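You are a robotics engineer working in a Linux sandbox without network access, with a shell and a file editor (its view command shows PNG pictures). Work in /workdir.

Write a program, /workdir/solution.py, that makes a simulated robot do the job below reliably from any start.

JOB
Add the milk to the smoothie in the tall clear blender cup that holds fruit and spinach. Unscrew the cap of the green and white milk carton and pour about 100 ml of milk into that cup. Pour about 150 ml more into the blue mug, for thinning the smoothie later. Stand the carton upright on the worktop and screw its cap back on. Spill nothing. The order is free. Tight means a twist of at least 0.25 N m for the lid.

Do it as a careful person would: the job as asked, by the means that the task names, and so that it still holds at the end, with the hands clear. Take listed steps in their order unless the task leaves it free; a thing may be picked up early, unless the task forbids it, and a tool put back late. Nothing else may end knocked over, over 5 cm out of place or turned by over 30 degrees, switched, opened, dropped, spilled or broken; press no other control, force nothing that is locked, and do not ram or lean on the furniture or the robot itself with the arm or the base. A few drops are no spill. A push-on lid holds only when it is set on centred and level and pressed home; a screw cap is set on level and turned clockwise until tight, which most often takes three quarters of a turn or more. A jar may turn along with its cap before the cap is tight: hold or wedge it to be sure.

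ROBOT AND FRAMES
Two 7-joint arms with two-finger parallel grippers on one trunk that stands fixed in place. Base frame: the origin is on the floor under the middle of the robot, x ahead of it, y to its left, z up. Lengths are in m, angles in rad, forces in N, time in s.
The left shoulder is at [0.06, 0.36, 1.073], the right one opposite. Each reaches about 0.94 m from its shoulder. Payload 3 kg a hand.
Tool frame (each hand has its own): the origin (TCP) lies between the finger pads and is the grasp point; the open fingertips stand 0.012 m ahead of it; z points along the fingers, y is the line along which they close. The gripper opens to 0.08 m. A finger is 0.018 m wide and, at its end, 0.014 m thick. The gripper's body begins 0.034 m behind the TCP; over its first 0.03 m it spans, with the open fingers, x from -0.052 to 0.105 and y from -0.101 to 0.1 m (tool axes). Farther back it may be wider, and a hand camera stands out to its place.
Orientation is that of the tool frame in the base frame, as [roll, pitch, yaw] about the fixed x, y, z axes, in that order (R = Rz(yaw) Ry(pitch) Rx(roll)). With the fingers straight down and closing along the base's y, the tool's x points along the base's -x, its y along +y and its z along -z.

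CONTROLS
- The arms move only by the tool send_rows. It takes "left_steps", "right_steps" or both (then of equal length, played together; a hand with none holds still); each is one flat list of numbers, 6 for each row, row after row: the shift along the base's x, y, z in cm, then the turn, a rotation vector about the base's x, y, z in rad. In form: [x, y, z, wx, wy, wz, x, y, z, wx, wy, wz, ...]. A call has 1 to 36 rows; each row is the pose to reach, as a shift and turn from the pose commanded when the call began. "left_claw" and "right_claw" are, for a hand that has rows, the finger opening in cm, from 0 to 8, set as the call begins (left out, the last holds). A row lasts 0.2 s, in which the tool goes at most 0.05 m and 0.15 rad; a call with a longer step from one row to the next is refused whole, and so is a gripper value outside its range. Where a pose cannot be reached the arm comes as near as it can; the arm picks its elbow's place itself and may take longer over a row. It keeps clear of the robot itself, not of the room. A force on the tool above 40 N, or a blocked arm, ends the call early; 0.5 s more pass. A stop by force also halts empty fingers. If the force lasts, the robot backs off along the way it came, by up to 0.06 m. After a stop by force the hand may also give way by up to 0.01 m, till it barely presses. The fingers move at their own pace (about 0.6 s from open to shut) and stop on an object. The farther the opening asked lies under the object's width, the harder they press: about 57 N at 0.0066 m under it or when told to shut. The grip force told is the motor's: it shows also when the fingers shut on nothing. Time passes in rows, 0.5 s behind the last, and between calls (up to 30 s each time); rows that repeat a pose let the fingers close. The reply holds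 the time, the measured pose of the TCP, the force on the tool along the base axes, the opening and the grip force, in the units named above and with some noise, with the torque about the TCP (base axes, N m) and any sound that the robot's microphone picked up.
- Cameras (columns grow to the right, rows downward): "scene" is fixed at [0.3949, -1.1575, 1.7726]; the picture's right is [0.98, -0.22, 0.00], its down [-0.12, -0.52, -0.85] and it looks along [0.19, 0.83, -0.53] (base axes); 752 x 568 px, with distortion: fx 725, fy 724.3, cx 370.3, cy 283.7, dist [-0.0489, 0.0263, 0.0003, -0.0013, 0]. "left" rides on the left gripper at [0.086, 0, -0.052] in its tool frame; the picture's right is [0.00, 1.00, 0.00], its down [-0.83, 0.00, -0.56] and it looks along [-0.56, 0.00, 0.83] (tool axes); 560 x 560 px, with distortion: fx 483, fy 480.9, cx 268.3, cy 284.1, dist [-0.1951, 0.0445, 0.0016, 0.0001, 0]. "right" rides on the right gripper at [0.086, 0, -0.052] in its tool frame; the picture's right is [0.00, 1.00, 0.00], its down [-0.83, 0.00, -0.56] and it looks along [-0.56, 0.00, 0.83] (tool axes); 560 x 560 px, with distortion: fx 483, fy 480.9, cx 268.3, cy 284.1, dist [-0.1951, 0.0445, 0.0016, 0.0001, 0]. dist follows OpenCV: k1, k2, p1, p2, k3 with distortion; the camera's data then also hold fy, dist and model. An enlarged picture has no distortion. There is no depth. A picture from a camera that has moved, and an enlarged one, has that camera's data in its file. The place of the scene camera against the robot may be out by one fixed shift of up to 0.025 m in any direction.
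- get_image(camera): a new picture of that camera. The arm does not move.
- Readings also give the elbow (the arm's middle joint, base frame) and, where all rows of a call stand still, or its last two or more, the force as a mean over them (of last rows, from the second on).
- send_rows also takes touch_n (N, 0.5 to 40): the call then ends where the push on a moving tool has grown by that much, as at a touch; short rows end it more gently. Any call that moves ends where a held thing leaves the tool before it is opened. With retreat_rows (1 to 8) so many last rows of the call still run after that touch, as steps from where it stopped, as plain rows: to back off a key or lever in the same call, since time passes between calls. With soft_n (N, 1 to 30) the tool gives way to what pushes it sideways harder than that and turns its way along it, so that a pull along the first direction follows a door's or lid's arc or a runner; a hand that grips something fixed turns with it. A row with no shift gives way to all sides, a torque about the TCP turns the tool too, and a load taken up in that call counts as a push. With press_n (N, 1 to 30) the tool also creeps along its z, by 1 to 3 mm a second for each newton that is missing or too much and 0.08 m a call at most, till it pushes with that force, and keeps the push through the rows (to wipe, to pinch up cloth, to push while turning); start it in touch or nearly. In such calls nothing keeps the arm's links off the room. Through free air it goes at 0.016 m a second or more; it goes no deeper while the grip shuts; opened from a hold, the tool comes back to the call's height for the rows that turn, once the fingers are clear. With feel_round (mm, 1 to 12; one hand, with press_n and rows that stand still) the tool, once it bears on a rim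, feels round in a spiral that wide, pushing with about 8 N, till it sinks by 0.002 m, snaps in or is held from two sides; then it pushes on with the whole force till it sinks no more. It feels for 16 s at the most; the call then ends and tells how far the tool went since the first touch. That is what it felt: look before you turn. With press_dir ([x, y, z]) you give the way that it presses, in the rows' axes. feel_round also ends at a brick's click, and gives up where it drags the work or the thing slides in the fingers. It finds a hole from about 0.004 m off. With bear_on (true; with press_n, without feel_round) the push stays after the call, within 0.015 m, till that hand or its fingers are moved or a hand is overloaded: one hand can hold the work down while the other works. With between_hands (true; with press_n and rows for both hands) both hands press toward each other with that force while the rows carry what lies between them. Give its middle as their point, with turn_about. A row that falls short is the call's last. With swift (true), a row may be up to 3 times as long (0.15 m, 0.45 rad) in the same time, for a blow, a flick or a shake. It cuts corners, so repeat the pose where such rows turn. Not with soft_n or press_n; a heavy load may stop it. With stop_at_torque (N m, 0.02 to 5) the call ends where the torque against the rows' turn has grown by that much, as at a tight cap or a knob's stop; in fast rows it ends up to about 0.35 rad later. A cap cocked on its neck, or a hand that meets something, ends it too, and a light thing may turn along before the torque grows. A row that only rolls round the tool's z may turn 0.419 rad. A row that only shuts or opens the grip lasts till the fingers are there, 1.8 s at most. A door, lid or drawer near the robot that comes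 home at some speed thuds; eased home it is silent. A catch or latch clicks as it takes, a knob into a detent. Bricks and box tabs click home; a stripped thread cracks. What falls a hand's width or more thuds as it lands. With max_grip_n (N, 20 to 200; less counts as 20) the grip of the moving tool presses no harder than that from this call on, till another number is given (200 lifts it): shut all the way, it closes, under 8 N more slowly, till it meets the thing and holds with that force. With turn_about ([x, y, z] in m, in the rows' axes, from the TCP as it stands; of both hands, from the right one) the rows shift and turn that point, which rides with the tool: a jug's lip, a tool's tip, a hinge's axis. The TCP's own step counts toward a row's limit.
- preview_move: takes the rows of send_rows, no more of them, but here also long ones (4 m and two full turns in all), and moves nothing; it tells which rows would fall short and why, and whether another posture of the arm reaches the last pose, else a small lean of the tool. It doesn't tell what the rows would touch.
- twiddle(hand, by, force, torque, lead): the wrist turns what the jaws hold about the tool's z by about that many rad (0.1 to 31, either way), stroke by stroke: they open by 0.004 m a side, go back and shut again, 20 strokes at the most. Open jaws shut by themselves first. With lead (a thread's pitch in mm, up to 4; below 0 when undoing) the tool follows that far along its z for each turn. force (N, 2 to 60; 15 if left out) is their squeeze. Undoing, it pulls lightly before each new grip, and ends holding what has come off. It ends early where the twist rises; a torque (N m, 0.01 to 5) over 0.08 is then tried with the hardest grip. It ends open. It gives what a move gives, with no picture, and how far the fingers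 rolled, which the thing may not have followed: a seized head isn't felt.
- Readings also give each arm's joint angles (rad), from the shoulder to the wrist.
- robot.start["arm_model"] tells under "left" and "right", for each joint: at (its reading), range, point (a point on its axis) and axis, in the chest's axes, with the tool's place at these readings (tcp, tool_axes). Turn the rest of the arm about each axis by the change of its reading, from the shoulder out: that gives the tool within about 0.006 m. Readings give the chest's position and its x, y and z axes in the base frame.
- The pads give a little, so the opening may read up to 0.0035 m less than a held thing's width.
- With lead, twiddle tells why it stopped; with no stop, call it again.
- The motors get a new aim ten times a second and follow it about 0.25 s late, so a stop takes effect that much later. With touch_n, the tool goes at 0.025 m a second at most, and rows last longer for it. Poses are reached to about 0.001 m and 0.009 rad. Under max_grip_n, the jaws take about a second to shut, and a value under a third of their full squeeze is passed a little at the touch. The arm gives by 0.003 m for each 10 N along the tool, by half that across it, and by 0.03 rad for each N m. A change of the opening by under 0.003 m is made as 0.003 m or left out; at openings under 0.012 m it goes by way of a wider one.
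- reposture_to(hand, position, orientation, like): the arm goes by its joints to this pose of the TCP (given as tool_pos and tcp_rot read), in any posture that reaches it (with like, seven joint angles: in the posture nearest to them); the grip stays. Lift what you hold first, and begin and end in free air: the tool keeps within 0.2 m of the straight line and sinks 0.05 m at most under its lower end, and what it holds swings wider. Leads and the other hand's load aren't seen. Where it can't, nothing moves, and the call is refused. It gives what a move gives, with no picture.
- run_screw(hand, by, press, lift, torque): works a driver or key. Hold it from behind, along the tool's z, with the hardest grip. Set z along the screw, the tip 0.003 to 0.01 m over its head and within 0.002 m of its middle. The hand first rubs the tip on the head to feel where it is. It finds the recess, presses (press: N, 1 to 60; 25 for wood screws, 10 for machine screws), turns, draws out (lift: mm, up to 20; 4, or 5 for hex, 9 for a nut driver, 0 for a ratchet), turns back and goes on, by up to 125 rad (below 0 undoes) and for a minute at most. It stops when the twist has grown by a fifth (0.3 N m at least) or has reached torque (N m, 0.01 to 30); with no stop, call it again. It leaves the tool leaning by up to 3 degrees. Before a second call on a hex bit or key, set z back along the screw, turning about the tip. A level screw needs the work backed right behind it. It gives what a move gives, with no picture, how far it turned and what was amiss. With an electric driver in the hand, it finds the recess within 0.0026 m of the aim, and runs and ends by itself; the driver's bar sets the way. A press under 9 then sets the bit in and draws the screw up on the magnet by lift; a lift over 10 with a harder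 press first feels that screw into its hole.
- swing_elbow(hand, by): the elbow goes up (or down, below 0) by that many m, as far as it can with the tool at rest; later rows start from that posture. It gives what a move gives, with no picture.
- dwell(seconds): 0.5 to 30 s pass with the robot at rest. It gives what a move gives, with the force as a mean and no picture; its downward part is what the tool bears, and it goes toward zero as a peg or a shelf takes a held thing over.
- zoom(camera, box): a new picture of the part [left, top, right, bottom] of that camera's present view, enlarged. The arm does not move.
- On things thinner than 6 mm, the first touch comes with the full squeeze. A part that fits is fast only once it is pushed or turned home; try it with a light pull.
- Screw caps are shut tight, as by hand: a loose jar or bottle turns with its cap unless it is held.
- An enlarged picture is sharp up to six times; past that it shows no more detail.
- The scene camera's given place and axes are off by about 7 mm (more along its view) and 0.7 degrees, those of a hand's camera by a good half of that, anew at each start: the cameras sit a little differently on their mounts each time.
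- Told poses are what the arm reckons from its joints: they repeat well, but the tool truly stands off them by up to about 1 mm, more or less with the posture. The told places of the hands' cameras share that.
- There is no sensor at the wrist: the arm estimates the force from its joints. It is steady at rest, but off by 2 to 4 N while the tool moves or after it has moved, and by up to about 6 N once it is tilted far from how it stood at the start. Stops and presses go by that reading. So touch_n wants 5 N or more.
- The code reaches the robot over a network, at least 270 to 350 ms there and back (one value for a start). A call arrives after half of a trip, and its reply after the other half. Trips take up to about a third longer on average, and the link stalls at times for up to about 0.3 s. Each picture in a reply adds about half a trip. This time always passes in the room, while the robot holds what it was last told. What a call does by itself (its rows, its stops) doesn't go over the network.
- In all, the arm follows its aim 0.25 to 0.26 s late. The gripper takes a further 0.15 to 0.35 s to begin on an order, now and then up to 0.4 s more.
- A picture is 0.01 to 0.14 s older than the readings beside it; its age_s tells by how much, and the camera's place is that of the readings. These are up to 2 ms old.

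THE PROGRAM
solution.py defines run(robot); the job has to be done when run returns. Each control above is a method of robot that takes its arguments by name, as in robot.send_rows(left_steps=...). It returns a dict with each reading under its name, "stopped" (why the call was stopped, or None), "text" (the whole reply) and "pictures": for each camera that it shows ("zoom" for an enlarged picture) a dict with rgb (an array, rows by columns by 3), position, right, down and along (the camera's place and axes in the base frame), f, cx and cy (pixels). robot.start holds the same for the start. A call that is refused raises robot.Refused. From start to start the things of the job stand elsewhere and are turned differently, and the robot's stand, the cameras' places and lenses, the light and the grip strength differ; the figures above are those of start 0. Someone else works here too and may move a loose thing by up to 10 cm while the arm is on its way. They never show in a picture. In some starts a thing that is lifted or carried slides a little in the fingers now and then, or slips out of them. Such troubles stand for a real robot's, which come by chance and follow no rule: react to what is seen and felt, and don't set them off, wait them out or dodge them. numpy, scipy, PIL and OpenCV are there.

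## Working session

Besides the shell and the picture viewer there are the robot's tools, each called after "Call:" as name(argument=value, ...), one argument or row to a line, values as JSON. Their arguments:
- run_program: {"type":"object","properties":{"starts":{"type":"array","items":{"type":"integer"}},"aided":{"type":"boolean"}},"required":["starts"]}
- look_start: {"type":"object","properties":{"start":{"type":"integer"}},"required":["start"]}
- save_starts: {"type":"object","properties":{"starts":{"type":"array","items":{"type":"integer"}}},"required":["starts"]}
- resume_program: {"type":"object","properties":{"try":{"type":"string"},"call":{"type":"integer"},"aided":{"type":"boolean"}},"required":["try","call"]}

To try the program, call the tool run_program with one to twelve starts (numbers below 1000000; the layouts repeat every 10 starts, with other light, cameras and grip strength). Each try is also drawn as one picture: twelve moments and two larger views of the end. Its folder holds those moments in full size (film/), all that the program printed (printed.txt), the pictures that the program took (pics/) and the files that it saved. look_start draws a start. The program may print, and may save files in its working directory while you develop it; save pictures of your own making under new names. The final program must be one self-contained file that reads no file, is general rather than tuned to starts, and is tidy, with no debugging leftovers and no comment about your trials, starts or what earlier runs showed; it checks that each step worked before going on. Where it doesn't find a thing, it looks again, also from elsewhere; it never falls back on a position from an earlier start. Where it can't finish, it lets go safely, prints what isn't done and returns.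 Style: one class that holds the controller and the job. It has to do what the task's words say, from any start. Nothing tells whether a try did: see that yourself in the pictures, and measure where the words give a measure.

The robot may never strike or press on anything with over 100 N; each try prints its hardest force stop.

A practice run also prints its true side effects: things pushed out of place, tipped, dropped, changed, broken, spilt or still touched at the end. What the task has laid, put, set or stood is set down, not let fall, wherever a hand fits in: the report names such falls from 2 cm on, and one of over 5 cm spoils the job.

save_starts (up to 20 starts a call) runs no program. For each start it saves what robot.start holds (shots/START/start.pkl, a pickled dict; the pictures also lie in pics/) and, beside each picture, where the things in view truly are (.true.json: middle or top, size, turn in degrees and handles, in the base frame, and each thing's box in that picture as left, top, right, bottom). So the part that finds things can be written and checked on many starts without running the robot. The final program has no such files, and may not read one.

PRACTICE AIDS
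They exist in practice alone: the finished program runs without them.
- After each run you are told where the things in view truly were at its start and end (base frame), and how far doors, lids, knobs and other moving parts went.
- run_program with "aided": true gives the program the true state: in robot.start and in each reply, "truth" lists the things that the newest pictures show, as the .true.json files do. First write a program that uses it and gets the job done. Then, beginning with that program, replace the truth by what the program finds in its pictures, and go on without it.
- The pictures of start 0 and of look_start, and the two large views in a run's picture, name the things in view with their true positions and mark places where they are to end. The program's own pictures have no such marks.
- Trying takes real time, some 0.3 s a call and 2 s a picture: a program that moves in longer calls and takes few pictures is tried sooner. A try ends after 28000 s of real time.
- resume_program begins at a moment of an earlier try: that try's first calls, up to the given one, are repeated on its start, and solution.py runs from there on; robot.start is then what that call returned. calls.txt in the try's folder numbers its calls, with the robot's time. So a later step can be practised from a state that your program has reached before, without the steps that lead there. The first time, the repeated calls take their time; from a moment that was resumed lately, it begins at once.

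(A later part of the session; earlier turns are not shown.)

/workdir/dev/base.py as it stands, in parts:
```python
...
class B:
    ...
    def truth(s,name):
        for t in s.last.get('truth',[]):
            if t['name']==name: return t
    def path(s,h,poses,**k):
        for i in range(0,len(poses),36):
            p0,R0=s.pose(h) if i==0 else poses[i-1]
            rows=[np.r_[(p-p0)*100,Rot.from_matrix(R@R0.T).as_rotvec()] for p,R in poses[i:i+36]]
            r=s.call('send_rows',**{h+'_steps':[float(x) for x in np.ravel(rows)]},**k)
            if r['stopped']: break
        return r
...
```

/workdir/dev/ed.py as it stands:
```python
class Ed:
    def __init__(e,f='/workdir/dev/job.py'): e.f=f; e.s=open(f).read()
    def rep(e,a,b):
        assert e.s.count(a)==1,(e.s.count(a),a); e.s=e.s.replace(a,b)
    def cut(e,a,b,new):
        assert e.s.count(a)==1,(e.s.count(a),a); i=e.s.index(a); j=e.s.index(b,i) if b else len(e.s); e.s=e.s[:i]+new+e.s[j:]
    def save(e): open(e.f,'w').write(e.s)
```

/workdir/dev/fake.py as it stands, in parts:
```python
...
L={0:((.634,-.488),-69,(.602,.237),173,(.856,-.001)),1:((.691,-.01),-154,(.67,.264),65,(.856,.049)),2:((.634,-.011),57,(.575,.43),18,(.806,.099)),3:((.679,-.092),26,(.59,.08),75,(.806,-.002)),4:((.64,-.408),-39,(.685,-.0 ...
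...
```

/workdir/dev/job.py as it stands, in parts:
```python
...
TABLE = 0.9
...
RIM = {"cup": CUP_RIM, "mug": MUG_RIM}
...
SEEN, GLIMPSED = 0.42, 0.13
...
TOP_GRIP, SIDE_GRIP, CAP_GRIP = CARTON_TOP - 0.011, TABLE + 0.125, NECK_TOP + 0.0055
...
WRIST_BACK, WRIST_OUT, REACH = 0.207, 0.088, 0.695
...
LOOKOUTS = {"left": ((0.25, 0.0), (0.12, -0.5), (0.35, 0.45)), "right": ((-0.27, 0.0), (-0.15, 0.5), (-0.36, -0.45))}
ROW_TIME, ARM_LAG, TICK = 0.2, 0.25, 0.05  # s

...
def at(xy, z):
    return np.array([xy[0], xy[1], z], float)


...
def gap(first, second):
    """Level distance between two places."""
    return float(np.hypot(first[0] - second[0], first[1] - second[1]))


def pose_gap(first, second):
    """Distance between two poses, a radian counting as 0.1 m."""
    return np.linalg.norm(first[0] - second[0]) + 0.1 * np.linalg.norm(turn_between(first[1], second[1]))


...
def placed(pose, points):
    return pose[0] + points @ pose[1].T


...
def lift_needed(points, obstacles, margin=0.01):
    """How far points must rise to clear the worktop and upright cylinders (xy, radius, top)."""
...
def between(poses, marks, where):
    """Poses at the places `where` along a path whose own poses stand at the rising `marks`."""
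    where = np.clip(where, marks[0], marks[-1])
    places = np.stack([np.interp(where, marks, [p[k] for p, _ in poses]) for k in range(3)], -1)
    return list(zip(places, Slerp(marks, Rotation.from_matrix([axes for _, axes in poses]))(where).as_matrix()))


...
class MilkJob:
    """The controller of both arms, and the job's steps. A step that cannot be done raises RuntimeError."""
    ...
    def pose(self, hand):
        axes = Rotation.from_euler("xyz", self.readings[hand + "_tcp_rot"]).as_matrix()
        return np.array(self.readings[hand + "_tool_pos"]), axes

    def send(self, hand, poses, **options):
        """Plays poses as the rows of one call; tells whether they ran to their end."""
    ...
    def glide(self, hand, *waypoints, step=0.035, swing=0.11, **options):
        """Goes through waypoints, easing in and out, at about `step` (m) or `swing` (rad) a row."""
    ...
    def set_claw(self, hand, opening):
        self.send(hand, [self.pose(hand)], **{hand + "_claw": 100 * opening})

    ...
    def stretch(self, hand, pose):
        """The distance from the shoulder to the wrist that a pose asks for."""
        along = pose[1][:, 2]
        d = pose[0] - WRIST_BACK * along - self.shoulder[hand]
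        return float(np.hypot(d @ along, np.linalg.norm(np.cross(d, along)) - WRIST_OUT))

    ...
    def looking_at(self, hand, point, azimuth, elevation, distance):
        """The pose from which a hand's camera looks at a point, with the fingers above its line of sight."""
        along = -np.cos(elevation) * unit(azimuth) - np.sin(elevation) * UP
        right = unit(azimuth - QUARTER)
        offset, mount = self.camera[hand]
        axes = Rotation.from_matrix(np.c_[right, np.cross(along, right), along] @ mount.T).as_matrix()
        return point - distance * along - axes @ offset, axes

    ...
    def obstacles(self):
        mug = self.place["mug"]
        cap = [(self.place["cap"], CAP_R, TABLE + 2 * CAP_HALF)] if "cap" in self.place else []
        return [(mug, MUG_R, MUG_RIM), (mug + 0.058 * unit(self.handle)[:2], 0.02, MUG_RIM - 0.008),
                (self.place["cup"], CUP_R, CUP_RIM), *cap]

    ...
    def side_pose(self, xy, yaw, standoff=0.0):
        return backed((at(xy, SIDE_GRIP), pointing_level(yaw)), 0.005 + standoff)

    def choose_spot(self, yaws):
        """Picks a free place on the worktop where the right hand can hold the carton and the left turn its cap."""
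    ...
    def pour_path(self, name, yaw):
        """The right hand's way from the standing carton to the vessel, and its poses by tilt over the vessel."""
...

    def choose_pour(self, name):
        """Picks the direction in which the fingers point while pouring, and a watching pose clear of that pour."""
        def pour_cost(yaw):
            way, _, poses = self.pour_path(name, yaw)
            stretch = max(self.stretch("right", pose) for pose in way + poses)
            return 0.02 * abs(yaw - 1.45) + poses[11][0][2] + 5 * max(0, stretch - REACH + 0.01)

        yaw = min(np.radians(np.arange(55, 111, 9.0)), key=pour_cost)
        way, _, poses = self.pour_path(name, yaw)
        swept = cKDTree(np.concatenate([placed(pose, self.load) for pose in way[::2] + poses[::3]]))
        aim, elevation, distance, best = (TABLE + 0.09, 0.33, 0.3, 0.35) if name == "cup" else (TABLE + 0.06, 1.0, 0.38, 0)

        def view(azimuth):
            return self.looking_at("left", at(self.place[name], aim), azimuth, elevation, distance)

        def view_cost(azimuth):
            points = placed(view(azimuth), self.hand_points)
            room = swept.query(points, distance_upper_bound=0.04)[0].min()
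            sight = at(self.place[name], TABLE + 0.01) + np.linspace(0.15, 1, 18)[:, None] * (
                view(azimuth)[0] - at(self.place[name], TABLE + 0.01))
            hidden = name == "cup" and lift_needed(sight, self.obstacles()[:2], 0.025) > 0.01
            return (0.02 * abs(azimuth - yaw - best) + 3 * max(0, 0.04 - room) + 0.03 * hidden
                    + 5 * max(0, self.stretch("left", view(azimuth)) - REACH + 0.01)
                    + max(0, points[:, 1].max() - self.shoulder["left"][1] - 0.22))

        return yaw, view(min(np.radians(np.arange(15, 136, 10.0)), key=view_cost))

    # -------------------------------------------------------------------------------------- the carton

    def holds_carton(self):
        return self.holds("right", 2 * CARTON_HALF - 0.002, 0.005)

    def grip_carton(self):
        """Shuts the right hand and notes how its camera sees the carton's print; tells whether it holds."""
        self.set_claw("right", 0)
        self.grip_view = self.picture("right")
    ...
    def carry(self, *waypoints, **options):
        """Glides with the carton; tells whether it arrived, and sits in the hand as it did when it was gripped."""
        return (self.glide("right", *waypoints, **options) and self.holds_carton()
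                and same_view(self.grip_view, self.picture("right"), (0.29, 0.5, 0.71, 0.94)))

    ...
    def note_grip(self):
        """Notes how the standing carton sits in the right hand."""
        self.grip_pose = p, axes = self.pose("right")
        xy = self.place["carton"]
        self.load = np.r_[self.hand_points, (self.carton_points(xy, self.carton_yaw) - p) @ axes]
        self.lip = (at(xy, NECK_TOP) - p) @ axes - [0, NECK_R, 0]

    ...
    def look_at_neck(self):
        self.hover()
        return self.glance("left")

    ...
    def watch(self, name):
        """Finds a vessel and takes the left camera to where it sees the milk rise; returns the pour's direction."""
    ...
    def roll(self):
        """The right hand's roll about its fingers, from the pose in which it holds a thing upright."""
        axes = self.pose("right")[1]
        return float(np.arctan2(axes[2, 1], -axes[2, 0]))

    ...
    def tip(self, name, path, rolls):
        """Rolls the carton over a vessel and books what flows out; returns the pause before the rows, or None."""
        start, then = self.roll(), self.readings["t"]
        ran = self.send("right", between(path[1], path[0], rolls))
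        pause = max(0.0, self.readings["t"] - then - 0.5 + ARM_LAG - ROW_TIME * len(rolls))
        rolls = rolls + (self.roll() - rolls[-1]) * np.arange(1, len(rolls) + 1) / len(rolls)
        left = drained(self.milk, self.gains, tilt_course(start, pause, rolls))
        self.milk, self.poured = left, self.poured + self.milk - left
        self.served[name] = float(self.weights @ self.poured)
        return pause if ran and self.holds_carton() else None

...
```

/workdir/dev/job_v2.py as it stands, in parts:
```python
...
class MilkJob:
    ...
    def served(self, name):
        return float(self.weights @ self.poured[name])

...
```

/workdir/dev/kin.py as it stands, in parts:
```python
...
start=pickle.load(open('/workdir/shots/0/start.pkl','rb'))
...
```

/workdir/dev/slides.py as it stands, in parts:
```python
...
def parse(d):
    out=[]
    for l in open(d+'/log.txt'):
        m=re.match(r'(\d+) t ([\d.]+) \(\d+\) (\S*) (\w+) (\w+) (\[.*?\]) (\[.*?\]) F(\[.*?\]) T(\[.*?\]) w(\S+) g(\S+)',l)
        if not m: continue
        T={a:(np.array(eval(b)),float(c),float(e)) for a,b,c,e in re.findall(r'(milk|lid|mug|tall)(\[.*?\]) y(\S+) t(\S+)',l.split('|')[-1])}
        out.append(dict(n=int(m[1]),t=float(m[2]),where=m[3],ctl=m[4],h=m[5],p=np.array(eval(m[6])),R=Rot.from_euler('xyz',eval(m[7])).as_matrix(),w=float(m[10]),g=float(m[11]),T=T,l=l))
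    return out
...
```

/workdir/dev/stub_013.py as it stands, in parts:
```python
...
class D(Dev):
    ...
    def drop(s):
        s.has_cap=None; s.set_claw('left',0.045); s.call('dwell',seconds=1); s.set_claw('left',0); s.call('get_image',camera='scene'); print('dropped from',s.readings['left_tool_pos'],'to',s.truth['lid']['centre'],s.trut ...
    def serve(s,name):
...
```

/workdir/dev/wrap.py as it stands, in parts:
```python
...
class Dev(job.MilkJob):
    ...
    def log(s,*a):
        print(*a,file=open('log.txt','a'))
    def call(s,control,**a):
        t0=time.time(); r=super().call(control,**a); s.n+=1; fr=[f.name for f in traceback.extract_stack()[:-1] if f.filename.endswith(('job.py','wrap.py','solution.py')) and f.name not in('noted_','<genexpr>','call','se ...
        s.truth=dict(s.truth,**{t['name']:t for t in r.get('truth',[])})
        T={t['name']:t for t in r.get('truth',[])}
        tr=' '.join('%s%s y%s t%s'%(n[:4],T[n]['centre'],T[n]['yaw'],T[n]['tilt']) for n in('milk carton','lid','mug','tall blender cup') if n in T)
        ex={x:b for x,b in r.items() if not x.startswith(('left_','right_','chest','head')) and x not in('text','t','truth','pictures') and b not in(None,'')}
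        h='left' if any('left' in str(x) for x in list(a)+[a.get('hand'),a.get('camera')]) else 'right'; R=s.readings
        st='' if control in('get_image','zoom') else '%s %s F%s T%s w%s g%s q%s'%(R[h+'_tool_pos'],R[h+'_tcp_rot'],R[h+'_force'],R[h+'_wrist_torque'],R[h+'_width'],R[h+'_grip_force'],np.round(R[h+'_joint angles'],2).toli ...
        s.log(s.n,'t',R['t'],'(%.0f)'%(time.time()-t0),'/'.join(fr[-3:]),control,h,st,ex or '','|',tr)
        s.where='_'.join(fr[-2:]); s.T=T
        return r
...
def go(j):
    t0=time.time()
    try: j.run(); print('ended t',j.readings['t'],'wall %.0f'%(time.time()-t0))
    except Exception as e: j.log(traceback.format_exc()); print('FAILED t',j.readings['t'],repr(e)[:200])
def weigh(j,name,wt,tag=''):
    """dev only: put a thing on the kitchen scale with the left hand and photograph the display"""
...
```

View /tmp/a.png

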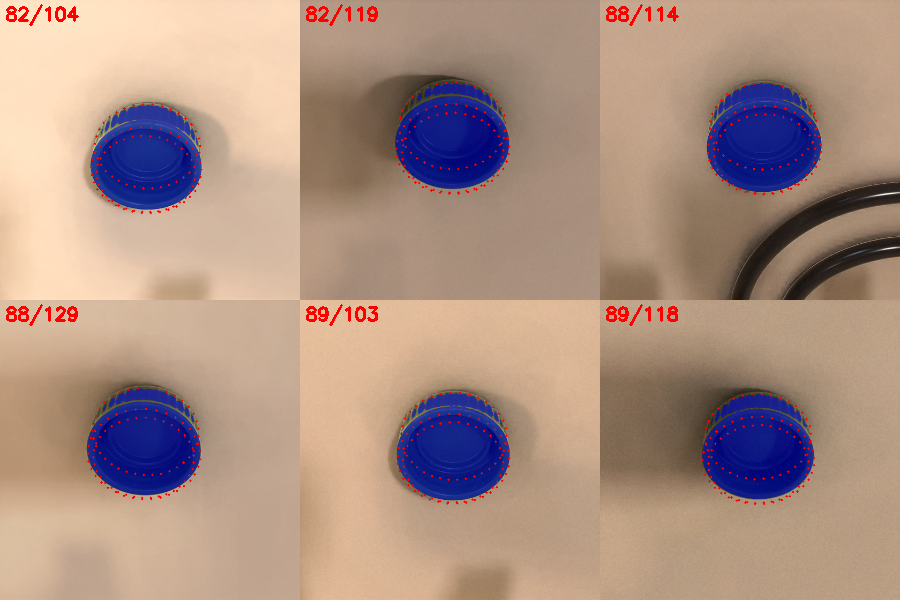

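```bash
cd /workdir/dev; python3 - <<'E'
from ed import Ed
e=Ed()
e.rep('''            return abs((rough - self.place["cup"]) @ pic["right"][:2]) if score > GLIMPSED else np.inf''','''            return abs((rough - self.place["cup"]) @ pic["right"][:2]) - 0.008 if score > GLIMPSED else np.inf''')
e.save()
E
cat > t66.py <<'E'
import sys
from fake import *
rng=np.random.default_rng(int(sys.argv[1])); bad=0
for k in range(60):
    cup=np.array([rng.choice([.806,.856,.906]),rng.choice([0,.049,.099])]); edge=cup[0]-0.351
    while True:
        mug=np.array([rng.uniform(edge+0.05,edge+0.22),rng.uniform(-0.3,0.5)]); c=np.array([rng.uniform(edge+0.02,edge+0.25),rng.uniform(-0.52,0.15)])
        if gap(mug,c)>0.13 and gap(mug,cup)>0.15: break
    j=MilkJob(R); j.handle=rng.uniform(0,6.3); j.place=dict(carton=c,mug=mug,cup=cup); j.edge=edge
    try:
        j.choose_spot(np.radians([90,70,50]))
        j.place['carton']=j.spot; j.carton_yaw=j.spot_yaw; p,a=j.side_pose(j.spot,j.spot_yaw); j.pose=lambda h:(p,a); j.note_grip(); flag=''; out=''
        for n in('cup','mug'):
            yaw,v=j.choose_pour(n); way,tl,po=j.pour_path(n,yaw); lip=np.array([placed(x,j.lip)[2]-RIM[n] for x in po])
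            sw=np.concatenate([placed(x,j.load) for x in way+po]); pts=placed(v,j.hand_points); room=cKDTree(sw).query(pts)[0].min()
            sR=max(j.stretch('right',x) for x in way+po); sL=j.stretch('left',v)
            out+=' | %s yaw %d sR %.3f sL %.3f room %.3f lip %s lift %.3f'%(n,np.degrees(yaw),sR,sL,room,np.round(1e3*lip[[5,11]]),way[0][0][2]-SIDE_GRIP)
            if sR>0.705 or sL>0.705 or room<0.025 or lip[11]>0.06 or lip[5]>0.09: flag='!'
        if flag or j.spot_yaw<1.5: print(flag,'cup',cup,'mug',mug,'spot',j.spot,round(np.degrees(j.spot_yaw)),out)
    except Exception as e: print('X cup',cup,'mug',mug,e)
E
(python3 t66.py 1 > /tmp/o1 & python3 t66.py 2 > /tmp/o2; wait); cat /tmp/o1 /tmp/o2
```

```text
! cup [0.906 0.099] mug [ 0.696 -0.036] spot [ 0.6  -0.09] 90  | cup yaw 82 sR 0.678 sL 0.654 room 0.061 lip [94. 48.] lift 0.079 | mug yaw 82 sR 0.456 sL 0.686 room 0.109 lip [73. 39.] lift 0.022
! cup [0.906 0.   ] mug [0.653 0.088] spot [ 0.6  -0.08] 90  | cup yaw 82 sR 0.647 sL 0.658 room 0.061 lip [56. 41.] lift 0.022 | mug yaw 82 sR 0.458 sL 0.645 room 0.110 lip [103.  39.] lift 0.022
 cup [0.806 0.049] mug [ 0.552 -0.171] spot [0.5  0.14] 70  | cup yaw 91 sR 0.589 sL 0.558 room 0.041 lip [56. 41.] lift 0.022 | mug yaw 82 sR 0.437 sL 0.685 room 0.043 lip [68. 39.] lift 0.022
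! cup [0.856 0.099] mug [0.642 0.109] spot [ 0.57 -0.03] 90  | cup yaw 91 sR 0.653 sL 0.605 room 0.088 lip [94. 41.] lift 0.022 | mug yaw 82 sR 0.453 sL 0.632 room 0.138 lip [68. 39.] lift 0.022
 cup [0.806 0.099] mug [ 0.639 -0.147] spot [0.53 0.01] 70  | cup yaw 73 sR 0.583 sL 0.660 room 0.093 lip [88. 42.] lift 0.022 | mug yaw 82 sR 0.374 sL 0.682 room 0.030 lip [68. 39.] lift 0.022
! cup [0.906 0.049] mug [0.727 0.368] spot [0.62 0.  ] 90  | cup yaw 82 sR 0.661 sL 0.654 room 0.061 lip [56. 41.] lift 0.022 | mug yaw 91 sR 0.694 sL 0.635 room 0.075 lip [130.  94.] lift 0.022
! cup [0.906 0.099] mug [ 0.769 -0.18 ] spot [0.62 0.  ] 70  | cup yaw 82 sR 0.678 sL 0.654 room 0.061 lip [94. 42.] lift 0.022 | mug yaw 82 sR 0.493 sL 0.778 room 0.037 lip [68. 39.] lift 0.022
! cup [0.906 0.049] mug [0.638 0.497] spot [0.62 0.  ] 90  | cup yaw 82 sR 0.661 sL 0.654 room 0.061 lip [56. 41.] lift 0.022 | mug yaw 100 sR 0.740 sL 0.581 room 0.103 lip [68. 39.] lift 0.022
! cup [0.806 0.099] mug [0.634 0.178] spot [0.57 0.  ] 90  | cup yaw 82 sR 0.587 sL 0.607 room 0.091 lip [94. 41.] lift 0.022 | mug yaw 82 sR 0.494 sL 0.616 room 0.124 lip [86. 39.] lift 0.022
! cup [0.906 0.   ] mug [ 0.73 -0.15] spot [0.62 0.  ] 70  | cup yaw 82 sR 0.647 sL 0.658 room 0.061 lip [94. 48.] lift 0.022 | mug yaw 82 sR 0.454 sL 0.735 room 0.030 lip [68. 39.] lift 0.022
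! cup [0.906 0.049] mug [0.67  0.005] spot [ 0.6  -0.08] 90  | cup yaw 82 sR 0.661 sL 0.654 room 0.061 lip [94. 41.] lift 0.073 | mug yaw 82 sR 0.457 sL 0.680 room 0.120 lip [86. 39.] lift 0.027
! cup [0.856 0.   ] mug [0.607 0.499] spot [0.57 0.  ] 90  | cup yaw 82 sR 0.599 sL 0.656 room 0.091 lip [56. 41.] lift 0.022 | mug yaw 100 sR 0.724 sL 0.559 room 0.080 lip [113. 105.] lift 0.022
! cup [0.806 0.099] mug [ 0.612 -0.01 ] spot [ 0.53 -0.13] 90  | cup yaw 109 sR 0.670 sL 0.513 room 0.110 lip [94. 41.] lift 0.026 | mug yaw 82 sR 0.383 sL 0.641 room 0.124 lip [68. 39.] lift 0.022
! cup [0.856 0.049] mug [0.687 0.123] spot [0.57 0.  ] 90  | cup yaw 82 sR 0.614 sL 0.654 room 0.091 lip [94. 41.] lift 0.022 | mug yaw 82 sR 0.497 sL 0.666 room 0.138 lip [68. 39.] lift 0.022
 cup [0.856 0.099] mug [ 0.652 -0.173] spot [0.55 0.1 ] 70  | cup yaw 100 sR 0.681 sL 0.561 room 0.067 lip [56. 41.] lift 0.022 | mug yaw 91 sR 0.444 sL 0.695 room 0.028 lip [86. 39.] lift 0.022
! cup [0.906 0.   ] mug [ 0.727 -0.079] spot [ 0.6  -0.09] 90  | cup yaw 82 sR 0.648 sL 0.658 room 0.060 lip [94. 81.] lift 0.022 | mug yaw 82 sR 0.458 sL 0.699 room 0.070 lip [68. 39.] lift 0.022
! cup [0.806 0.   ] mug [0.616 0.185] spot [0.568 0.   ] 90  | cup yaw 82 sR 0.550 sL 0.608 room 0.091 lip [56. 41.] lift 0.022 | mug yaw 82 sR 0.487 sL 0.601 room 0.105 lip [118.  39.] lift 0.022
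! cup [0.806 0.   ] mug [0.575 0.071] spot [ 0.57 -0.08] 90  | cup yaw 82 sR 0.550 sL 0.608 room 0.091 lip [94. 41.] lift 0.022 | mug yaw 82 sR 0.428 sL 0.589 room 0.138 lip [68. 39.] lift 0.022
 cup [0.856 0.099] mug [ 0.566 -0.226] spot [0.57 0.08] 50  | cup yaw 82 sR 0.632 sL 0.655 room 0.091 lip [56. 41.] lift 0.022 | mug yaw 82 sR 0.453 sL 0.680 room 0.029 lip [68. 39.] lift 0.022
! cup [0.906 0.   ] mug [ 0.671 -0.029] spot [ 0.6 -0.1] 90  | cup yaw 82 sR 0.648 sL 0.658 room 0.061 lip [94. 41.] lift 0.090 | mug yaw 82 sR 0.455 sL 0.677 room 0.127 lip [68. 39.] lift 0.022
! cup [0.856 0.049] mug [0.598 0.019] spot [ 0.58 -0.1 ] 90  | cup yaw 82 sR 0.613 sL 0.654 room 0.091 lip [94. 41.] lift 0.040 | mug yaw 109 sR 0.448 sL 0.592 room 0.124 lip [86. 39.] lift 0.022
 cup [0.806 0.   ] mug [ 0.514 -0.131] spot [0.53 0.13] 50  | cup yaw 82 sR 0.550 sL 0.608 room 0.050 lip [56. 41.] lift 0.022 | mug yaw 82 sR 0.467 sL 0.655 room 0.044 lip [68. 39.] lift 0.022
! cup [0.856 0.099] mug [0.577 0.345] spot [0.57 0.  ] 90  | cup yaw 82 sR 0.632 sL 0.655 room 0.091 lip [56. 41.] lift 0.022 | mug yaw 64 sR 0.648 sL 0.603 room 0.102 lip [118.  39.] lift 0.022
! cup [0.806 0.049] mug [0.612 0.005] spot [ 0.53 -0.12] 90  | cup yaw 100 sR 0.621 sL 0.516 room 0.085 lip [94. 41.] lift 0.022 | mug yaw 82 sR 0.384 sL 0.636 room 0.138 lip [68. 39.] lift 0.022
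! cup [0.906 0.049] mug [ 0.678 -0.202] spot [0.6  0.04] 70  | cup yaw 91 sR 0.685 sL 0.654 room 0.088 lip [56. 41.] lift 0.022 | mug yaw 82 sR 0.449 sL 0.728 room 0.027 lip [68. 39.] lift 0.022
! cup [0.906 0.049] mug [0.766 0.35 ] spot [0.62 0.  ] 90  | cup yaw 82 sR 0.661 sL 0.654 room 0.061 lip [56. 41.] lift 0.022 | mug yaw 91 sR 0.707 sL 0.680 room 0.112 lip [73. 39.] lift 0.022
! cup [0.906 0.049] mug [ 0.709 -0.1  ] spot [0.6  0.06] 70  | cup yaw 82 sR 0.661 sL 0.654 room 0.061 lip [94. 48.] lift 0.022 | mug yaw 64 sR 0.460 sL 0.696 room 0.039 lip [118.  39.] lift 0.022
! cup [0.856 0.   ] mug [0.591 0.493] spot [0.57 0.  ] 90  | cup yaw 82 sR 0.599 sL 0.656 room 0.091 lip [56. 41.] lift 0.022 | mug yaw 100 sR 0.711 sL 0.676 room 0.163 lip [68. 39.] lift 0.022
! cup [0.856 0.099] mug [0.63  0.033] spot [ 0.57 -0.1 ] 90  | cup yaw 91 sR 0.652 sL 0.605 room 0.088 lip [94. 41.] lift 0.022 | mug yaw 91 sR 0.425 sL 0.626 room 0.124 lip [86. 39.] lift 0.022
! cup [0.906 0.   ] mug [0.631 0.046] spot [ 0.6  -0.08] 90  | cup yaw 82 sR 0.647 sL 0.658 room 0.061 lip [56. 41.] lift 0.024 | mug yaw 64 sR 0.457 sL 0.671 room 0.097 lip [118.  39.] lift 0.070
! cup [0.906 0.099] mug [0.721 0.013] spot [ 0.6  -0.08] 90  | cup yaw 55 sR 0.687 sL 0.654 room 0.001 lip [94. 44.] lift 0.055 | mug yaw 91 sR 0.498 sL 0.676 room 0.110 lip [86. 39.] lift 0.022
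! cup [0.906 0.099] mug [ 0.737 -0.045] spot [ 0.6  -0.09] 90  | cup yaw 82 sR 0.678 sL 0.654 room 0.061 lip [94. 48.] lift 0.022 | mug yaw 82 sR 0.472 sL 0.692 room 0.052 lip [118.  39.] lift 0.022
 cup [0.906 0.   ] mug [ 0.623 -0.138] spot [0.61 0.09] 50  | cup yaw 82 sR 0.647 sL 0.658 room 0.043 lip [56. 41.] lift 0.022 | mug yaw 82 sR 0.488 sL 0.676 room 0.032 lip [68. 39.] lift 0.022
! cup [0.806 0.099] mug [0.563 0.118] spot [ 0.57 -0.03] 90  | cup yaw 82 sR 0.587 sL 0.607 room 0.091 lip [94. 41.] lift 0.022 | mug yaw 82 sR 0.439 sL 0.569 room 0.138 lip [68. 39.] lift 0.022
! cup [0.906 0.049] mug [0.735 0.026] spot [ 0.6  -0.03] 90  | cup yaw 82 sR 0.662 sL 0.654 room 0.060 lip [94. 81.] lift 0.022 | mug yaw 82 sR 0.494 sL 0.683 room 0.102 lip [68. 39.] lift 0.022
! cup [0.906 0.049] mug [ 0.624 -0.284] spot [0.6  0.11] 70  | cup yaw 82 sR 0.661 sL 0.654 room 0.059 lip [56. 41.] lift 0.022 | mug yaw 82 sR 0.489 sL 0.747 room 0.025 lip [73. 39.] lift 0.022
! cup [0.856 0.049] mug [0.66  0.103] spot [ 0.58 -0.05] 90  | cup yaw 82 sR 0.614 sL 0.654 room 0.091 lip [94. 41.] lift 0.022 | mug yaw 109 sR 0.532 sL 0.618 room 0.129 lip [86. 39.] lift 0.022
! cup [0.906 0.049] mug [0.691 0.472] spot [0.62 0.  ] 90  | cup yaw 82 sR 0.661 sL 0.654 room 0.061 lip [56. 41.] lift 0.022 | mug yaw 100 sR 0.751 sL 0.613 room 0.103 lip [86. 39.] lift 0.022
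! cup [0.856 0.   ] mug [ 0.696 -0.212] spot [0.563 0.   ] 70  | cup yaw 73 sR 0.582 sL 0.656 room 0.064 lip [88. 42.] lift 0.022 | mug yaw 82 sR 0.422 sL 0.746 room 0.035 lip [68. 39.] lift 0.022
! cup [0.906 0.099] mug [ 0.769 -0.252] spot [0.61 0.  ] 90  | cup yaw 82 sR 0.678 sL 0.654 room 0.061 lip [56. 41.] lift 0.022 | mug yaw 82 sR 0.500 sL 0.818 room 0.044 lip [68. 39.] lift 0.022
! cup [0.906 0.   ] mug [0.752 0.335] spot [0.612 0.   ] 90  | cup yaw 82 sR 0.647 sL 0.658 room 0.061 lip [56. 41.] lift 0.022 | mug yaw 82 sR 0.690 sL 0.683 room 0.083 lip [130.  94.] lift 0.022
! cup [0.906 0.099] mug [0.698 0.334] spot [0.62 0.  ] 90  | cup yaw 82 sR 0.678 sL 0.654 room 0.061 lip [56. 41.] lift 0.022 | mug yaw 73 sR 0.669 sL 0.671 room 0.088 lip [130.  77.] lift 0.022
! cup [0.856 0.049] mug [ 0.604 -0.216] spot [0.531 0.04 ] 70  | cup yaw 91 sR 0.637 sL 0.606 room 0.088 lip [56. 41.] lift 0.022 | mug yaw 73 sR 0.392 sL 0.691 room 0.026 lip [118.  39.] lift 0.022
! cup [0.806 0.   ] mug [ 0.577 -0.064] spot [ 0.52 -0.16] 90  | cup yaw 91 sR 0.577 sL 0.562 room 0.088 lip [94. 41.] lift 0.074 | mug yaw 82 sR 0.373 sL 0.636 room 0.137 lip [68. 39.] lift 0.022
! cup [0.806 0.049] mug [0.62  0.095] spot [ 0.56 -0.04] 90  | cup yaw 91 sR 0.590 sL 0.558 room 0.088 lip [94. 41.] lift 0.022 | mug yaw 82 sR 0.427 sL 0.618 room 0.138 lip [68. 39.] lift 0.022
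! cup [0.906 0.   ] mug [ 0.638 -0.247] spot [0.6 0.1] 70  | cup yaw 82 sR 0.647 sL 0.658 room 0.035 lip [75. 41.] lift 0.022 | mug yaw 82 sR 0.483 sL 0.731 room 0.026 lip [68. 39.] lift 0.022
! cup [0.906 0.099] mug [0.729 0.427] spot [0.62 0.  ] 90  | cup yaw 82 sR 0.678 sL 0.654 room 0.061 lip [56. 41.] lift 0.022 | mug yaw 91 sR 0.739 sL 0.631 room 0.093 lip [68. 39.] lift 0.022
! cup [0.906 0.   ] mug [0.653 0.478] spot [0.62 0.  ] 90  | cup yaw 82 sR 0.647 sL 0.658 room 0.061 lip [56. 41.] lift 0.022 | mug yaw 100 sR 0.733 sL 0.586 room 0.084 lip [118.  39.] lift 0.022
! cup [0.856 0.049] mug [0.657 0.491] spot [0.57 0.  ] 90  | cup yaw 82 sR 0.613 sL 0.654 room 0.091 lip [56. 41.] lift 0.022 | mug yaw 100 sR 0.746 sL 0.592 room 0.103 lip [68. 39.] lift 0.022
 cup [0.906 0.049] mug [ 0.679 -0.115] spot [0.605 0.1  ] 50  | cup yaw 91 sR 0.685 sL 0.654 room 0.068 lip [82. 41.] lift 0.022 | mug yaw 82 sR 0.492 sL 0.682 room 0.031 lip [68. 39.] lift 0.022
 cup [0.906 0.099] mug [ 0.683 -0.078] spot [0.6  0.15] 70  | cup yaw 82 sR 0.678 sL 0.654 room 0.061 lip [78. 48.] lift 0.022 | mug yaw 82 sR 0.515 sL 0.680 room 0.028 lip [87. 39.] lift 0.022
 cup [0.856 0.   ] mug [ 0.63  -0.123] spot [0.55 0.11] 70  | cup yaw 91 sR 0.625 sL 0.656 room 0.063 lip [82. 41.] lift 0.022 | mug yaw 82 sR 0.451 sL 0.685 room 0.030 lip [68. 39.] lift 0.022
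! cup [0.906 0.   ] mug [0.678 0.055] spot [ 0.6  -0.07] 90  | cup yaw 82 sR 0.647 sL 0.658 room 0.061 lip [94. 41.] lift 0.022 | mug yaw 82 sR 0.459 sL 0.673 room 0.124 lip [86. 39.] lift 0.022
! cup [0.906 0.099] mug [0.708 0.433] spot [0.62 0.  ] 90  | cup yaw 82 sR 0.678 sL 0.654 room 0.061 lip [56. 41.] lift 0.022 | mug yaw 91 sR 0.730 sL 0.616 room 0.069 lip [124.  77.] lift 0.022
! cup [0.856 0.049] mug [0.608 0.063] spot [ 0.57 -0.11] 90  | cup yaw 82 sR 0.613 sL 0.654 room 0.091 lip [94. 41.] lift 0.022 | mug yaw 64 sR 0.424 sL 0.648 room 0.099 lip [118.  39.] lift 0.022
 cup [0.906 0.049] mug [ 0.627 -0.152] spot [0.6  0.11] 50  | cup yaw 82 sR 0.661 sL 0.654 room 0.058 lip [56. 41.] lift 0.022 | mug yaw 82 sR 0.496 sL 0.677 room 0.030 lip [73. 39.] lift 0.022
! cup [0.906 0.   ] mug [0.639 0.343] spot [0.62 0.  ] 90  | cup yaw 82 sR 0.647 sL 0.658 room 0.061 lip [56. 41.] lift 0.022 | mug yaw 82 sR 0.626 sL 0.624 room 0.105 lip [118.  39.] lift 0.022
! cup [0.906 0.099] mug [0.755 0.436] spot [0.62 0.  ] 90  | cup yaw 82 sR 0.678 sL 0.654 room 0.061 lip [56. 41.] lift 0.022 | mug yaw 91 sR 0.763 sL 0.654 room 0.093 lip [68. 39.] lift 0.022
! cup [0.806 0.   ] mug [ 0.659 -0.111] spot [0.5 0. ] 90  | cup yaw 64 sR 0.537 sL 0.659 room 0.067 lip [114.  68.] lift 0.022 | mug yaw 82 sR 0.386 sL 0.678 room 0.044 lip [68. 39.] lift 0.022
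! cup [0.906 0.049] mug [0.66 0.5 ] spot [0.62 0.  ] 90  | cup yaw 82 sR 0.661 sL 0.654 room 0.061 lip [56. 41.] lift 0.022 | mug yaw 100 sR 0.755 sL 0.598 room 0.074 lip [124. 105.] lift 0.022
```

```bash
cd /workdir/dev; cat > t67.py <<'E'
import glob,re,numpy as np
from slides import parse
n=0
for d in sorted(glob.glob('../runs/*')):
    try: C=parse(d)
    except: continue
    if not C: continue
    n+=1; last={}
    for c in C:
        if 'weigh' in c['where']: break
        for k in('mug','tall','milk'):
            if k in c['T']:
                if k in last and np.linalg.norm(last[k][0]-c['T'][k][0])>0.02 and (k!='milk' or (c['n']<16 and c['g']<5)): print(d[8:],k,'call',last[k][1],c['n'],c['t'],c['where'][:30],np.round(1e3*(c['T'][k][0]-last[k][0])))
                last[k]=c['T'][k][0],c['n']
print(n)
E
python3 t67.py
```

```text
55
```

```bash
cd /workdir/dev; cat > t68.py <<'E'
import glob,re,numpy as np
from slides import parse
from fake import L
for d in sorted(glob.glob('../runs/*')):
    try: C=parse(d)
    except: continue
    if not C: continue
    l=int(d.split('start')[-1])%10; nom={'milk':L[l][0],'mug':L[l][2],'tall':L[l][4]}; seen=set()
    for c in C:
        if 'weigh' in c['where']: break
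        for k in nom:
            if k in c['T'] and k not in seen and np.linalg.norm(c['T'][k][0][:2]-nom[k])>0.008 and (k!='milk' or c['n']<15):
                print(d[8:],k,c['n'],c['t'],c['where'][:30],np.round(1e3*(c['T'][k][0][:2]-nom[k]))); seen.add(k)
E
python3 t68.py; ls ../runs | wc -l
```

```text
007_start31 milk 14 27.2 carry_by_top/travel/<genexpr> [-126.    9.]
007_start32 milk 14 29.1 carry_by_top/travel/<genexpr> [-61.  12.]
75
```

```bash
cd /workdir/dev; for s in 80 82 88 89 83; do echo == $s; grep -E "twiddle|set_cap_on" ../runs/013_start$s/log.txt | grep -E "twiddle|first touch" | sed -E 's/^([0-9]+) t [^ ]+ [^ ]+ ([^ ]+) ([a-z_]+) left (\[[^]]*\]).*q\[[^]]*\]/\1 \3 \4/; s/mug\[.*//' | cut -c1-420; done
```

```text
== 80
42 twiddle [0.5725, 0.0015, 1.1481] {'stopped': 'it has come off its thread and is still held', 'fingers rolled': -7.33, 'strokes': 3} | milk[0.572, 0.001, 1.017] y-1.0 t0 lid[0.572, 0.001, 1.14] y59.0 t1 
131 send_rows [0.5697, -0.0006, 1.1421] {"left joints allow a turn about the tool's z of": [4.363, -1.396], 'the left tool went since the first touch': [-0.0013, -0.0005, -0.0045]} | milk[0.571, 0.0, 1.017] y0.0 t0 lid[0.571, 0.0, 1.134] y0.0 t0 
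132 twiddle [0.5718, -0.0002, 1.1399] {'stopped': 'the twist at the wrist rose to the torque asked for', 'fingers rolled': 4.52, 'strokes': 4} | milk[0.571, 0.001, 1.017] y0.0 t0 lid[0.571, 0.0, 1.131] y88.0 t0 
== 82
43 twiddle [0.5733, -0.0006, 1.1476] {'stopped': 'it has come off its thread and is still held', 'fingers rolled': -7.33, 'strokes': 3} | milk[0.573, -0.001, 1.017] y0.0 t0 lid[0.573, -0.001, 1.14] y60.0 t1 
189 send_rows [0.5734, -0.0026, 1.1425] {"left joints allow a turn about the tool's z of": [4.363, -1.396], 'the left tool went since the first touch': [-0.0002, -0.0026, 0.0001]} | milk[0.573, -0.001, 1.017] y1.0 t1 lid[0.574, -0.003, 1.134] y2.0 t1 
190 twiddle [0.5749, -0.001, 1.1393] {'stopped': 'the twist at the wrist rose to the torque asked for', 'fingers rolled': 4.52, 'strokes': 4} | milk[0.574, 0.0, 1.017] y1.0 t0 lid[0.574, -0.001, 1.131] y92.0 t0 
== 88
66 twiddle [0.5687, 0.0012, 1.1472] {'stopped': 'it has come off its thread and is still held', 'fingers rolled': -7.33, 'strokes': 3} | milk[0.568, 0.001, 1.016] y0.0 t0 lid[0.569, 0.001, 1.139] y60.0 t0 
199 send_rows [0.568, 0.0012, 1.1425] {"left joints allow a turn about the tool's z of": [4.712, -1.396], 'the left tool went since the first touch': [0.0007, 0.0002, 0.0002]} | milk[0.567, 0.001, 1.017] y0.0 t0 lid[0.568, 0.001, 1.134] y152.0 t0 
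200 twiddle [0.5683, 0.0013, 1.1398] {'stopped': 'the twist at the wrist rose to the torque asked for', 'fingers rolled': 4.538, 'strokes': 4} | milk[0.567, 0.0, 1.017] y0.0 t0 lid[0.568, 0.0, 1.131] y-118.0 t0 
== 89
42 twiddle [0.5687, -0.0014, 1.1483] {'stopped': 'it has come off its thread and is still held', 'fingers rolled': -7.33, 'strokes': 3} | milk[0.569, -0.001, 1.016] y-180.0 t0 lid[0.569, -0.001, 1.14] y-121.0 t1 
188 send_rows [0.5712, 0.0023, 1.1421] {"left joints allow a turn about the tool's z of": [4.363, -1.396], 'the left tool went since the first touch': [0.0036, 0.0022, 0.0004]} | milk[0.57, 0.002, 1.017] y-180.0 t1 lid[0.572, 0.003, 1.134] y-179.0 t1 
189 twiddle [0.5689, 0.0017, 1.1393] {'stopped': 'the twist at the wrist rose to the torque asked for', 'fingers rolled': 4.538, 'strokes': 4} | milk[0.569, 0.001, 1.016] y-180.0 t0 lid[0.569, 0.001, 1.131] y-90.0 t0 
== 83
43 twiddle [0.5414, -0.0786, 1.1479] {'stopped': 'it has come off its thread and is still held', 'fingers rolled': -7.33, 'strokes': 3} | milk[0.541, -0.079, 1.016] y1.0 t0 lid[0.541, -0.079, 1.141] y61.0 t1 
173 send_rows [0.5413, -0.0779, 1.1417] {"left joints allow a turn about the tool's z of": [4.887, -1.222], 'the left tool went since the first touch': [-0.0013, 0.0006, -0.0001]} | milk[0.539, -0.078, 1.017] y1.0 t0 lid[0.54, -0.079, 1.134] y0.0 t0 
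174 twiddle [0.5414, -0.0774, 1.1382] {'stopped': 'the twist at the wrist rose to the torque asked for', 'fingers rolled': 4.712, 'strokes': 4} | milk[0.541, -0.079, 1.017] y1.0 t0 lid[0.541, -0.079, 1.131] y90.0 t0 
```

```bash
cd /workdir/dev; cat > e2.py <<'E'
from ed import Ed
e=Ed()
e.cut('''    def choose_pour(self, name):''','''    # -------------------------------------------------------------------------------------- the carton''','''    def choose_view(self, name, yaw):
        """Picks the pose from which the left camera watches a pour; returns it, and its room from the carton."""
        way, _, poses = self.pour_path(name, yaw)
        swept = cKDTree(np.concatenate([placed(pose, self.load) for pose in way[::2] + poses[::3]]))
        aim, elevation, distance, best = VIEWS[name]
        floor, choices = at(self.place[name], TABLE + 0.01), []
        for azimuth in np.radians(np.arange(15, 136, 10.0)):
            view = self.looking_at("left", at(self.place[name], TABLE + aim), azimuth, elevation, distance)
            points = placed(view, self.hand_points)
            room = swept.query(points, distance_upper_bound=0.04)[0].min()
            sight = floor + np.linspace(0.15, 1, 18)[:, None] * (view[0] - floor)
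            hidden = name == "cup" and lift_needed(sight, self.obstacles()[:2], 0.025) > 0.01
            cost = (0.02 * abs(azimuth - yaw - best) + 3 * max(0, 0.04 - room) + 0.03 * hidden
                    + 5 * max(0, self.stretch("left", view) - REACH + 0.01)
                    + max(0, points[:, 1].max() - self.shoulder["left"][1] - 0.22))
            choices.append((cost, view, room))
        return min(choices, key=lambda choice: choice[0])[1:]

    def choose_pour(self, name):
        """Picks the direction in which the fingers point while pouring, and a watching pose clear of that pour."""
        def pour_cost(yaw):
            way, _, poses = self.pour_path(name, yaw)
            stretch = max(self.stretch("right", pose) for pose in way + poses)
            return 0.02 * abs(yaw - 1.45) + poses[11][0][2] + 5 * max(0, stretch - REACH + 0.01)

        for yaw in sorted(np.radians(np.arange(55, 111, 9.0)), key=pour_cost):
            view, room = self.choose_view(name, yaw)
            if room > 0.02:
                return yaw, view
        raise RuntimeError(f"there is no room to pour into the {name}")

''')
e.rep('''ROW_TIME, ARM_LAG''','''VIEWS = {"cup": (0.09, 0.33, 0.3, 0.35),  # of a pour: height aimed at, elevation, distance, heading off the fingers'
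         "mug": (0.06, 1.0, 0.38, 0.0)}
ROW_TIME, ARM_LAG''')
e.rep('''        return (self.glide("right", *waypoints, **options) and self.holds_carton()
                and same_view''','''        arrived = self.glide("right", *waypoints, **options) and pose_gap(self.pose("right"), waypoints[-1]) < 0.02
        return (arrived and self.holds_carton()
                and same_view''')
e.rep('''        start, then = self.roll(), self.readings["t"]
        ran = self.send("right", between(path[1], path[0], rolls))
''','''        start, then, poses = self.roll(), self.readings["t"], between(path[1], path[0], rolls)
        ran = self.send("right", poses) and gap(self.pose("right")[0], poses[-1][0]) < 0.015
''')
e.save()
E
python3 e2.py; python3 fake.py | cut -c1-250
cat > t69.py <<'E'
# how far off the goal does the hand end in carry / tip calls?
import glob,re,numpy as np
print('see logs')
E
grep -h "carry" ../runs/011*/log.txt ../runs/013*/log.txt | grep -v weigh | grep -o "short by [0-9.]* m and [0-9.]* rad" | sort | uniq -c | sort -k4 | tail; grep -h "/tip" ../runs/011*/log.txt ../runs/013*/log.txt | grep -c "short by"
```

```text
0 spot [0.57 0.  ] 90 | cup yaw 82 az 104 sR 0.598 sL 0.656 room 0.091 ymax 0.41 lip [109.  56.  50.  41.  34.] lift 0.022 | mug yaw 82 az 84 sR 0.528 sL 0.603 room 0.124 ymax 0.46 lip [114.  86.  53.  39.  34.] lift 0.022 0.5s
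1 spot [0.57 0.  ] 90 | cup yaw 82 az 104 sR 0.613 sL 0.654 room 0.091 ymax 0.46 lip [109.  56.  50.  41.  34.] lift 0.022 | mug yaw 82 az 84 sR 0.564 sL 0.636 room 0.138 ymax 0.48 lip [95. 68. 53. 39. 34.] lift 0.022 0.5s
2 spot [0.57 0.  ] 90 | cup yaw 82 az 104 sR 0.586 sL 0.607 room 0.091 ymax 0.51 lip [109.  56.  50.  41.  34.] lift 0.022 | mug yaw 82 az 24 sR 0.657 sL 0.634 room 0.171 ymax 0.58 lip [95. 68. 53. 39. 34.] lift 0.022 0.5s
3 spot [ 0.54 -0.08] 90 | cup yaw 82 az 104 sR 0.550 sL 0.608 room 0.091 ymax 0.41 lip [119.  94.  62.  41.  34.] lift 0.022 | mug yaw 82 az 84 sR 0.398 sL 0.599 room 0.138 ymax 0.29 lip [95. 68. 53. 39. 34.] lift 0.022 0.5s
4 spot [ 0.6 -0.1] 90 | cup yaw 91 az 114 sR 0.686 sL 0.654 room 0.088 ymax 0.45 lip [133.  94.  62.  44.  52.] lift 0.089 | mug yaw 82 az 94 sR 0.455 sL 0.671 room 0.128 ymax 0.21 lip [95. 68. 53. 39. 34.] lift 0.022 0.5s
5 spot [0.57 0.  ] 90 | cup yaw 82 az 104 sR 0.613 sL 0.654 room 0.091 ymax 0.46 lip [109.  56.  50.  41.  34.] lift 0.022 | mug yaw 82 az 84 sR 0.583 sL 0.578 room 0.129 ymax 0.56 lip [107.  68.  53.  39.  34.] lift 0.022 0.5s
6 spot [0.567 0.   ] 90 | cup yaw 82 az 104 sR 0.632 sL 0.655 room 0.091 ymax 0.51 lip [109.  56.  50.  41.  34.] lift 0.022 | mug yaw 82 az 84 sR 0.544 sL 0.582 room 0.138 ymax 0.50 lip [95. 68. 53. 39. 34.] lift 0.022 0.5s
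7 spot [0.62 0.  ] 90 | cup yaw 82 az 114 sR 0.647 sL 0.658 room 0.061 ymax 0.40 lip [109.  56.  50.  41.  34.] lift 0.022 | mug yaw 82 az 84 sR 0.570 sL 0.603 room 0.138 ymax 0.52 lip [95. 68. 53. 39. 34.] lift 0.022 0.5s
8 spot [0.574 0.   ] 90 | cup yaw 82 az 104 sR 0.613 sL 0.654 room 0.091 ymax 0.46 lip [109.  56.  50.  41.  34.] lift 0.022 | mug yaw 82 az 84 sR 0.555 sL 0.536 room 0.138 ymax 0.55 lip [95. 68. 53. 39. 34.] lift 0.022 0.5s
9 spot [0.57 0.  ] 90 | cup yaw 82 az 104 sR 0.613 sL 0.654 room 0.091 ymax 0.46 lip [109.  56.  50.  41.  34.] lift 0.022 | mug yaw 82 az 84 sR 0.571 sL 0.602 room 0.138 ymax 0.52 lip [95. 68. 53. 39. 34.] lift 0.022 0.5s
0
```

```bash
cd /workdir; cat > solution.py <<'E'
import sys,os; sys.path.insert(0,'/workdir/dev')
from wrap import *
from fake import L
DROP={0:(1,0.5),1:(4,1.0),2:(5,0.4),4:(3,0.3),7:(4,0.3),8:(2,0.7),9:(3,0.75)}
class D(Dev):
    cut={}; moves=0; armed=False
    def drop(s):
        s.has_cap=None; s.set_claw('left',0.045); s.call('dwell',seconds=1); s.set_claw('left',0); s.call('get_image',camera='scene'); print('dropped from',s.readings['left_tool_pos'],'to',s.truth['lid']['centre'],s.truth['lid']['tilt'])
    def travel(s,hand,*w,**k):
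        if s.armed and hand=='left' and len(w)==3:
            s.moves+=1
            if s.moves==DROP[s.l][0]:
                s.armed=False; f=DROP[s.l][1]
                super().travel(hand,w[0],between(w[:2],[0,1],np.array([f]))[0],**k); s.drop(); w=w[1:]
        return super().travel(hand,*w,**k)
    def serve(s,name):
        if s.l not in DROP: return super().serve(name)
        if name=='cup': s.armed=True
        s.watch(name); s.look_at_neck()
    def tip(s,name,path,rolls):
        r=super().tip(name,path,rolls)
        s.log('   ## miss',np.round(1e3*(s.pose('right')[0]-between(path[1],path[0],rolls)[-1][0])))
        lim={3:dict(cup=15),5:dict(cup=40),6:dict(cup=62)}.get(s.l,{}).get(name,1e9)
        if s.served[name]>lim and name not in s.cut: s.cut=dict(s.cut,**{name:1}); print('cut',name,s.served[name]); return None
        return r
def run(robot):
    T={t['name']:t for t in robot.start['truth']}; wt=T['worktop']['top']
    j=D(robot); j.l=min(L,key=lambda k:gap(L[k][0],T['milk carton']['centre']))
    go(j)
    if j.l in(3,5,6) and j.closed and j.grip_pose is None:
        try: weigh(j,'cup',wt)
        except Exception as e: print('weigh',repr(e)[:150])
E
cp solution.py dev/stub_014.py; python3 -c "import solution; print('ok')"
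```

```text
ok
```

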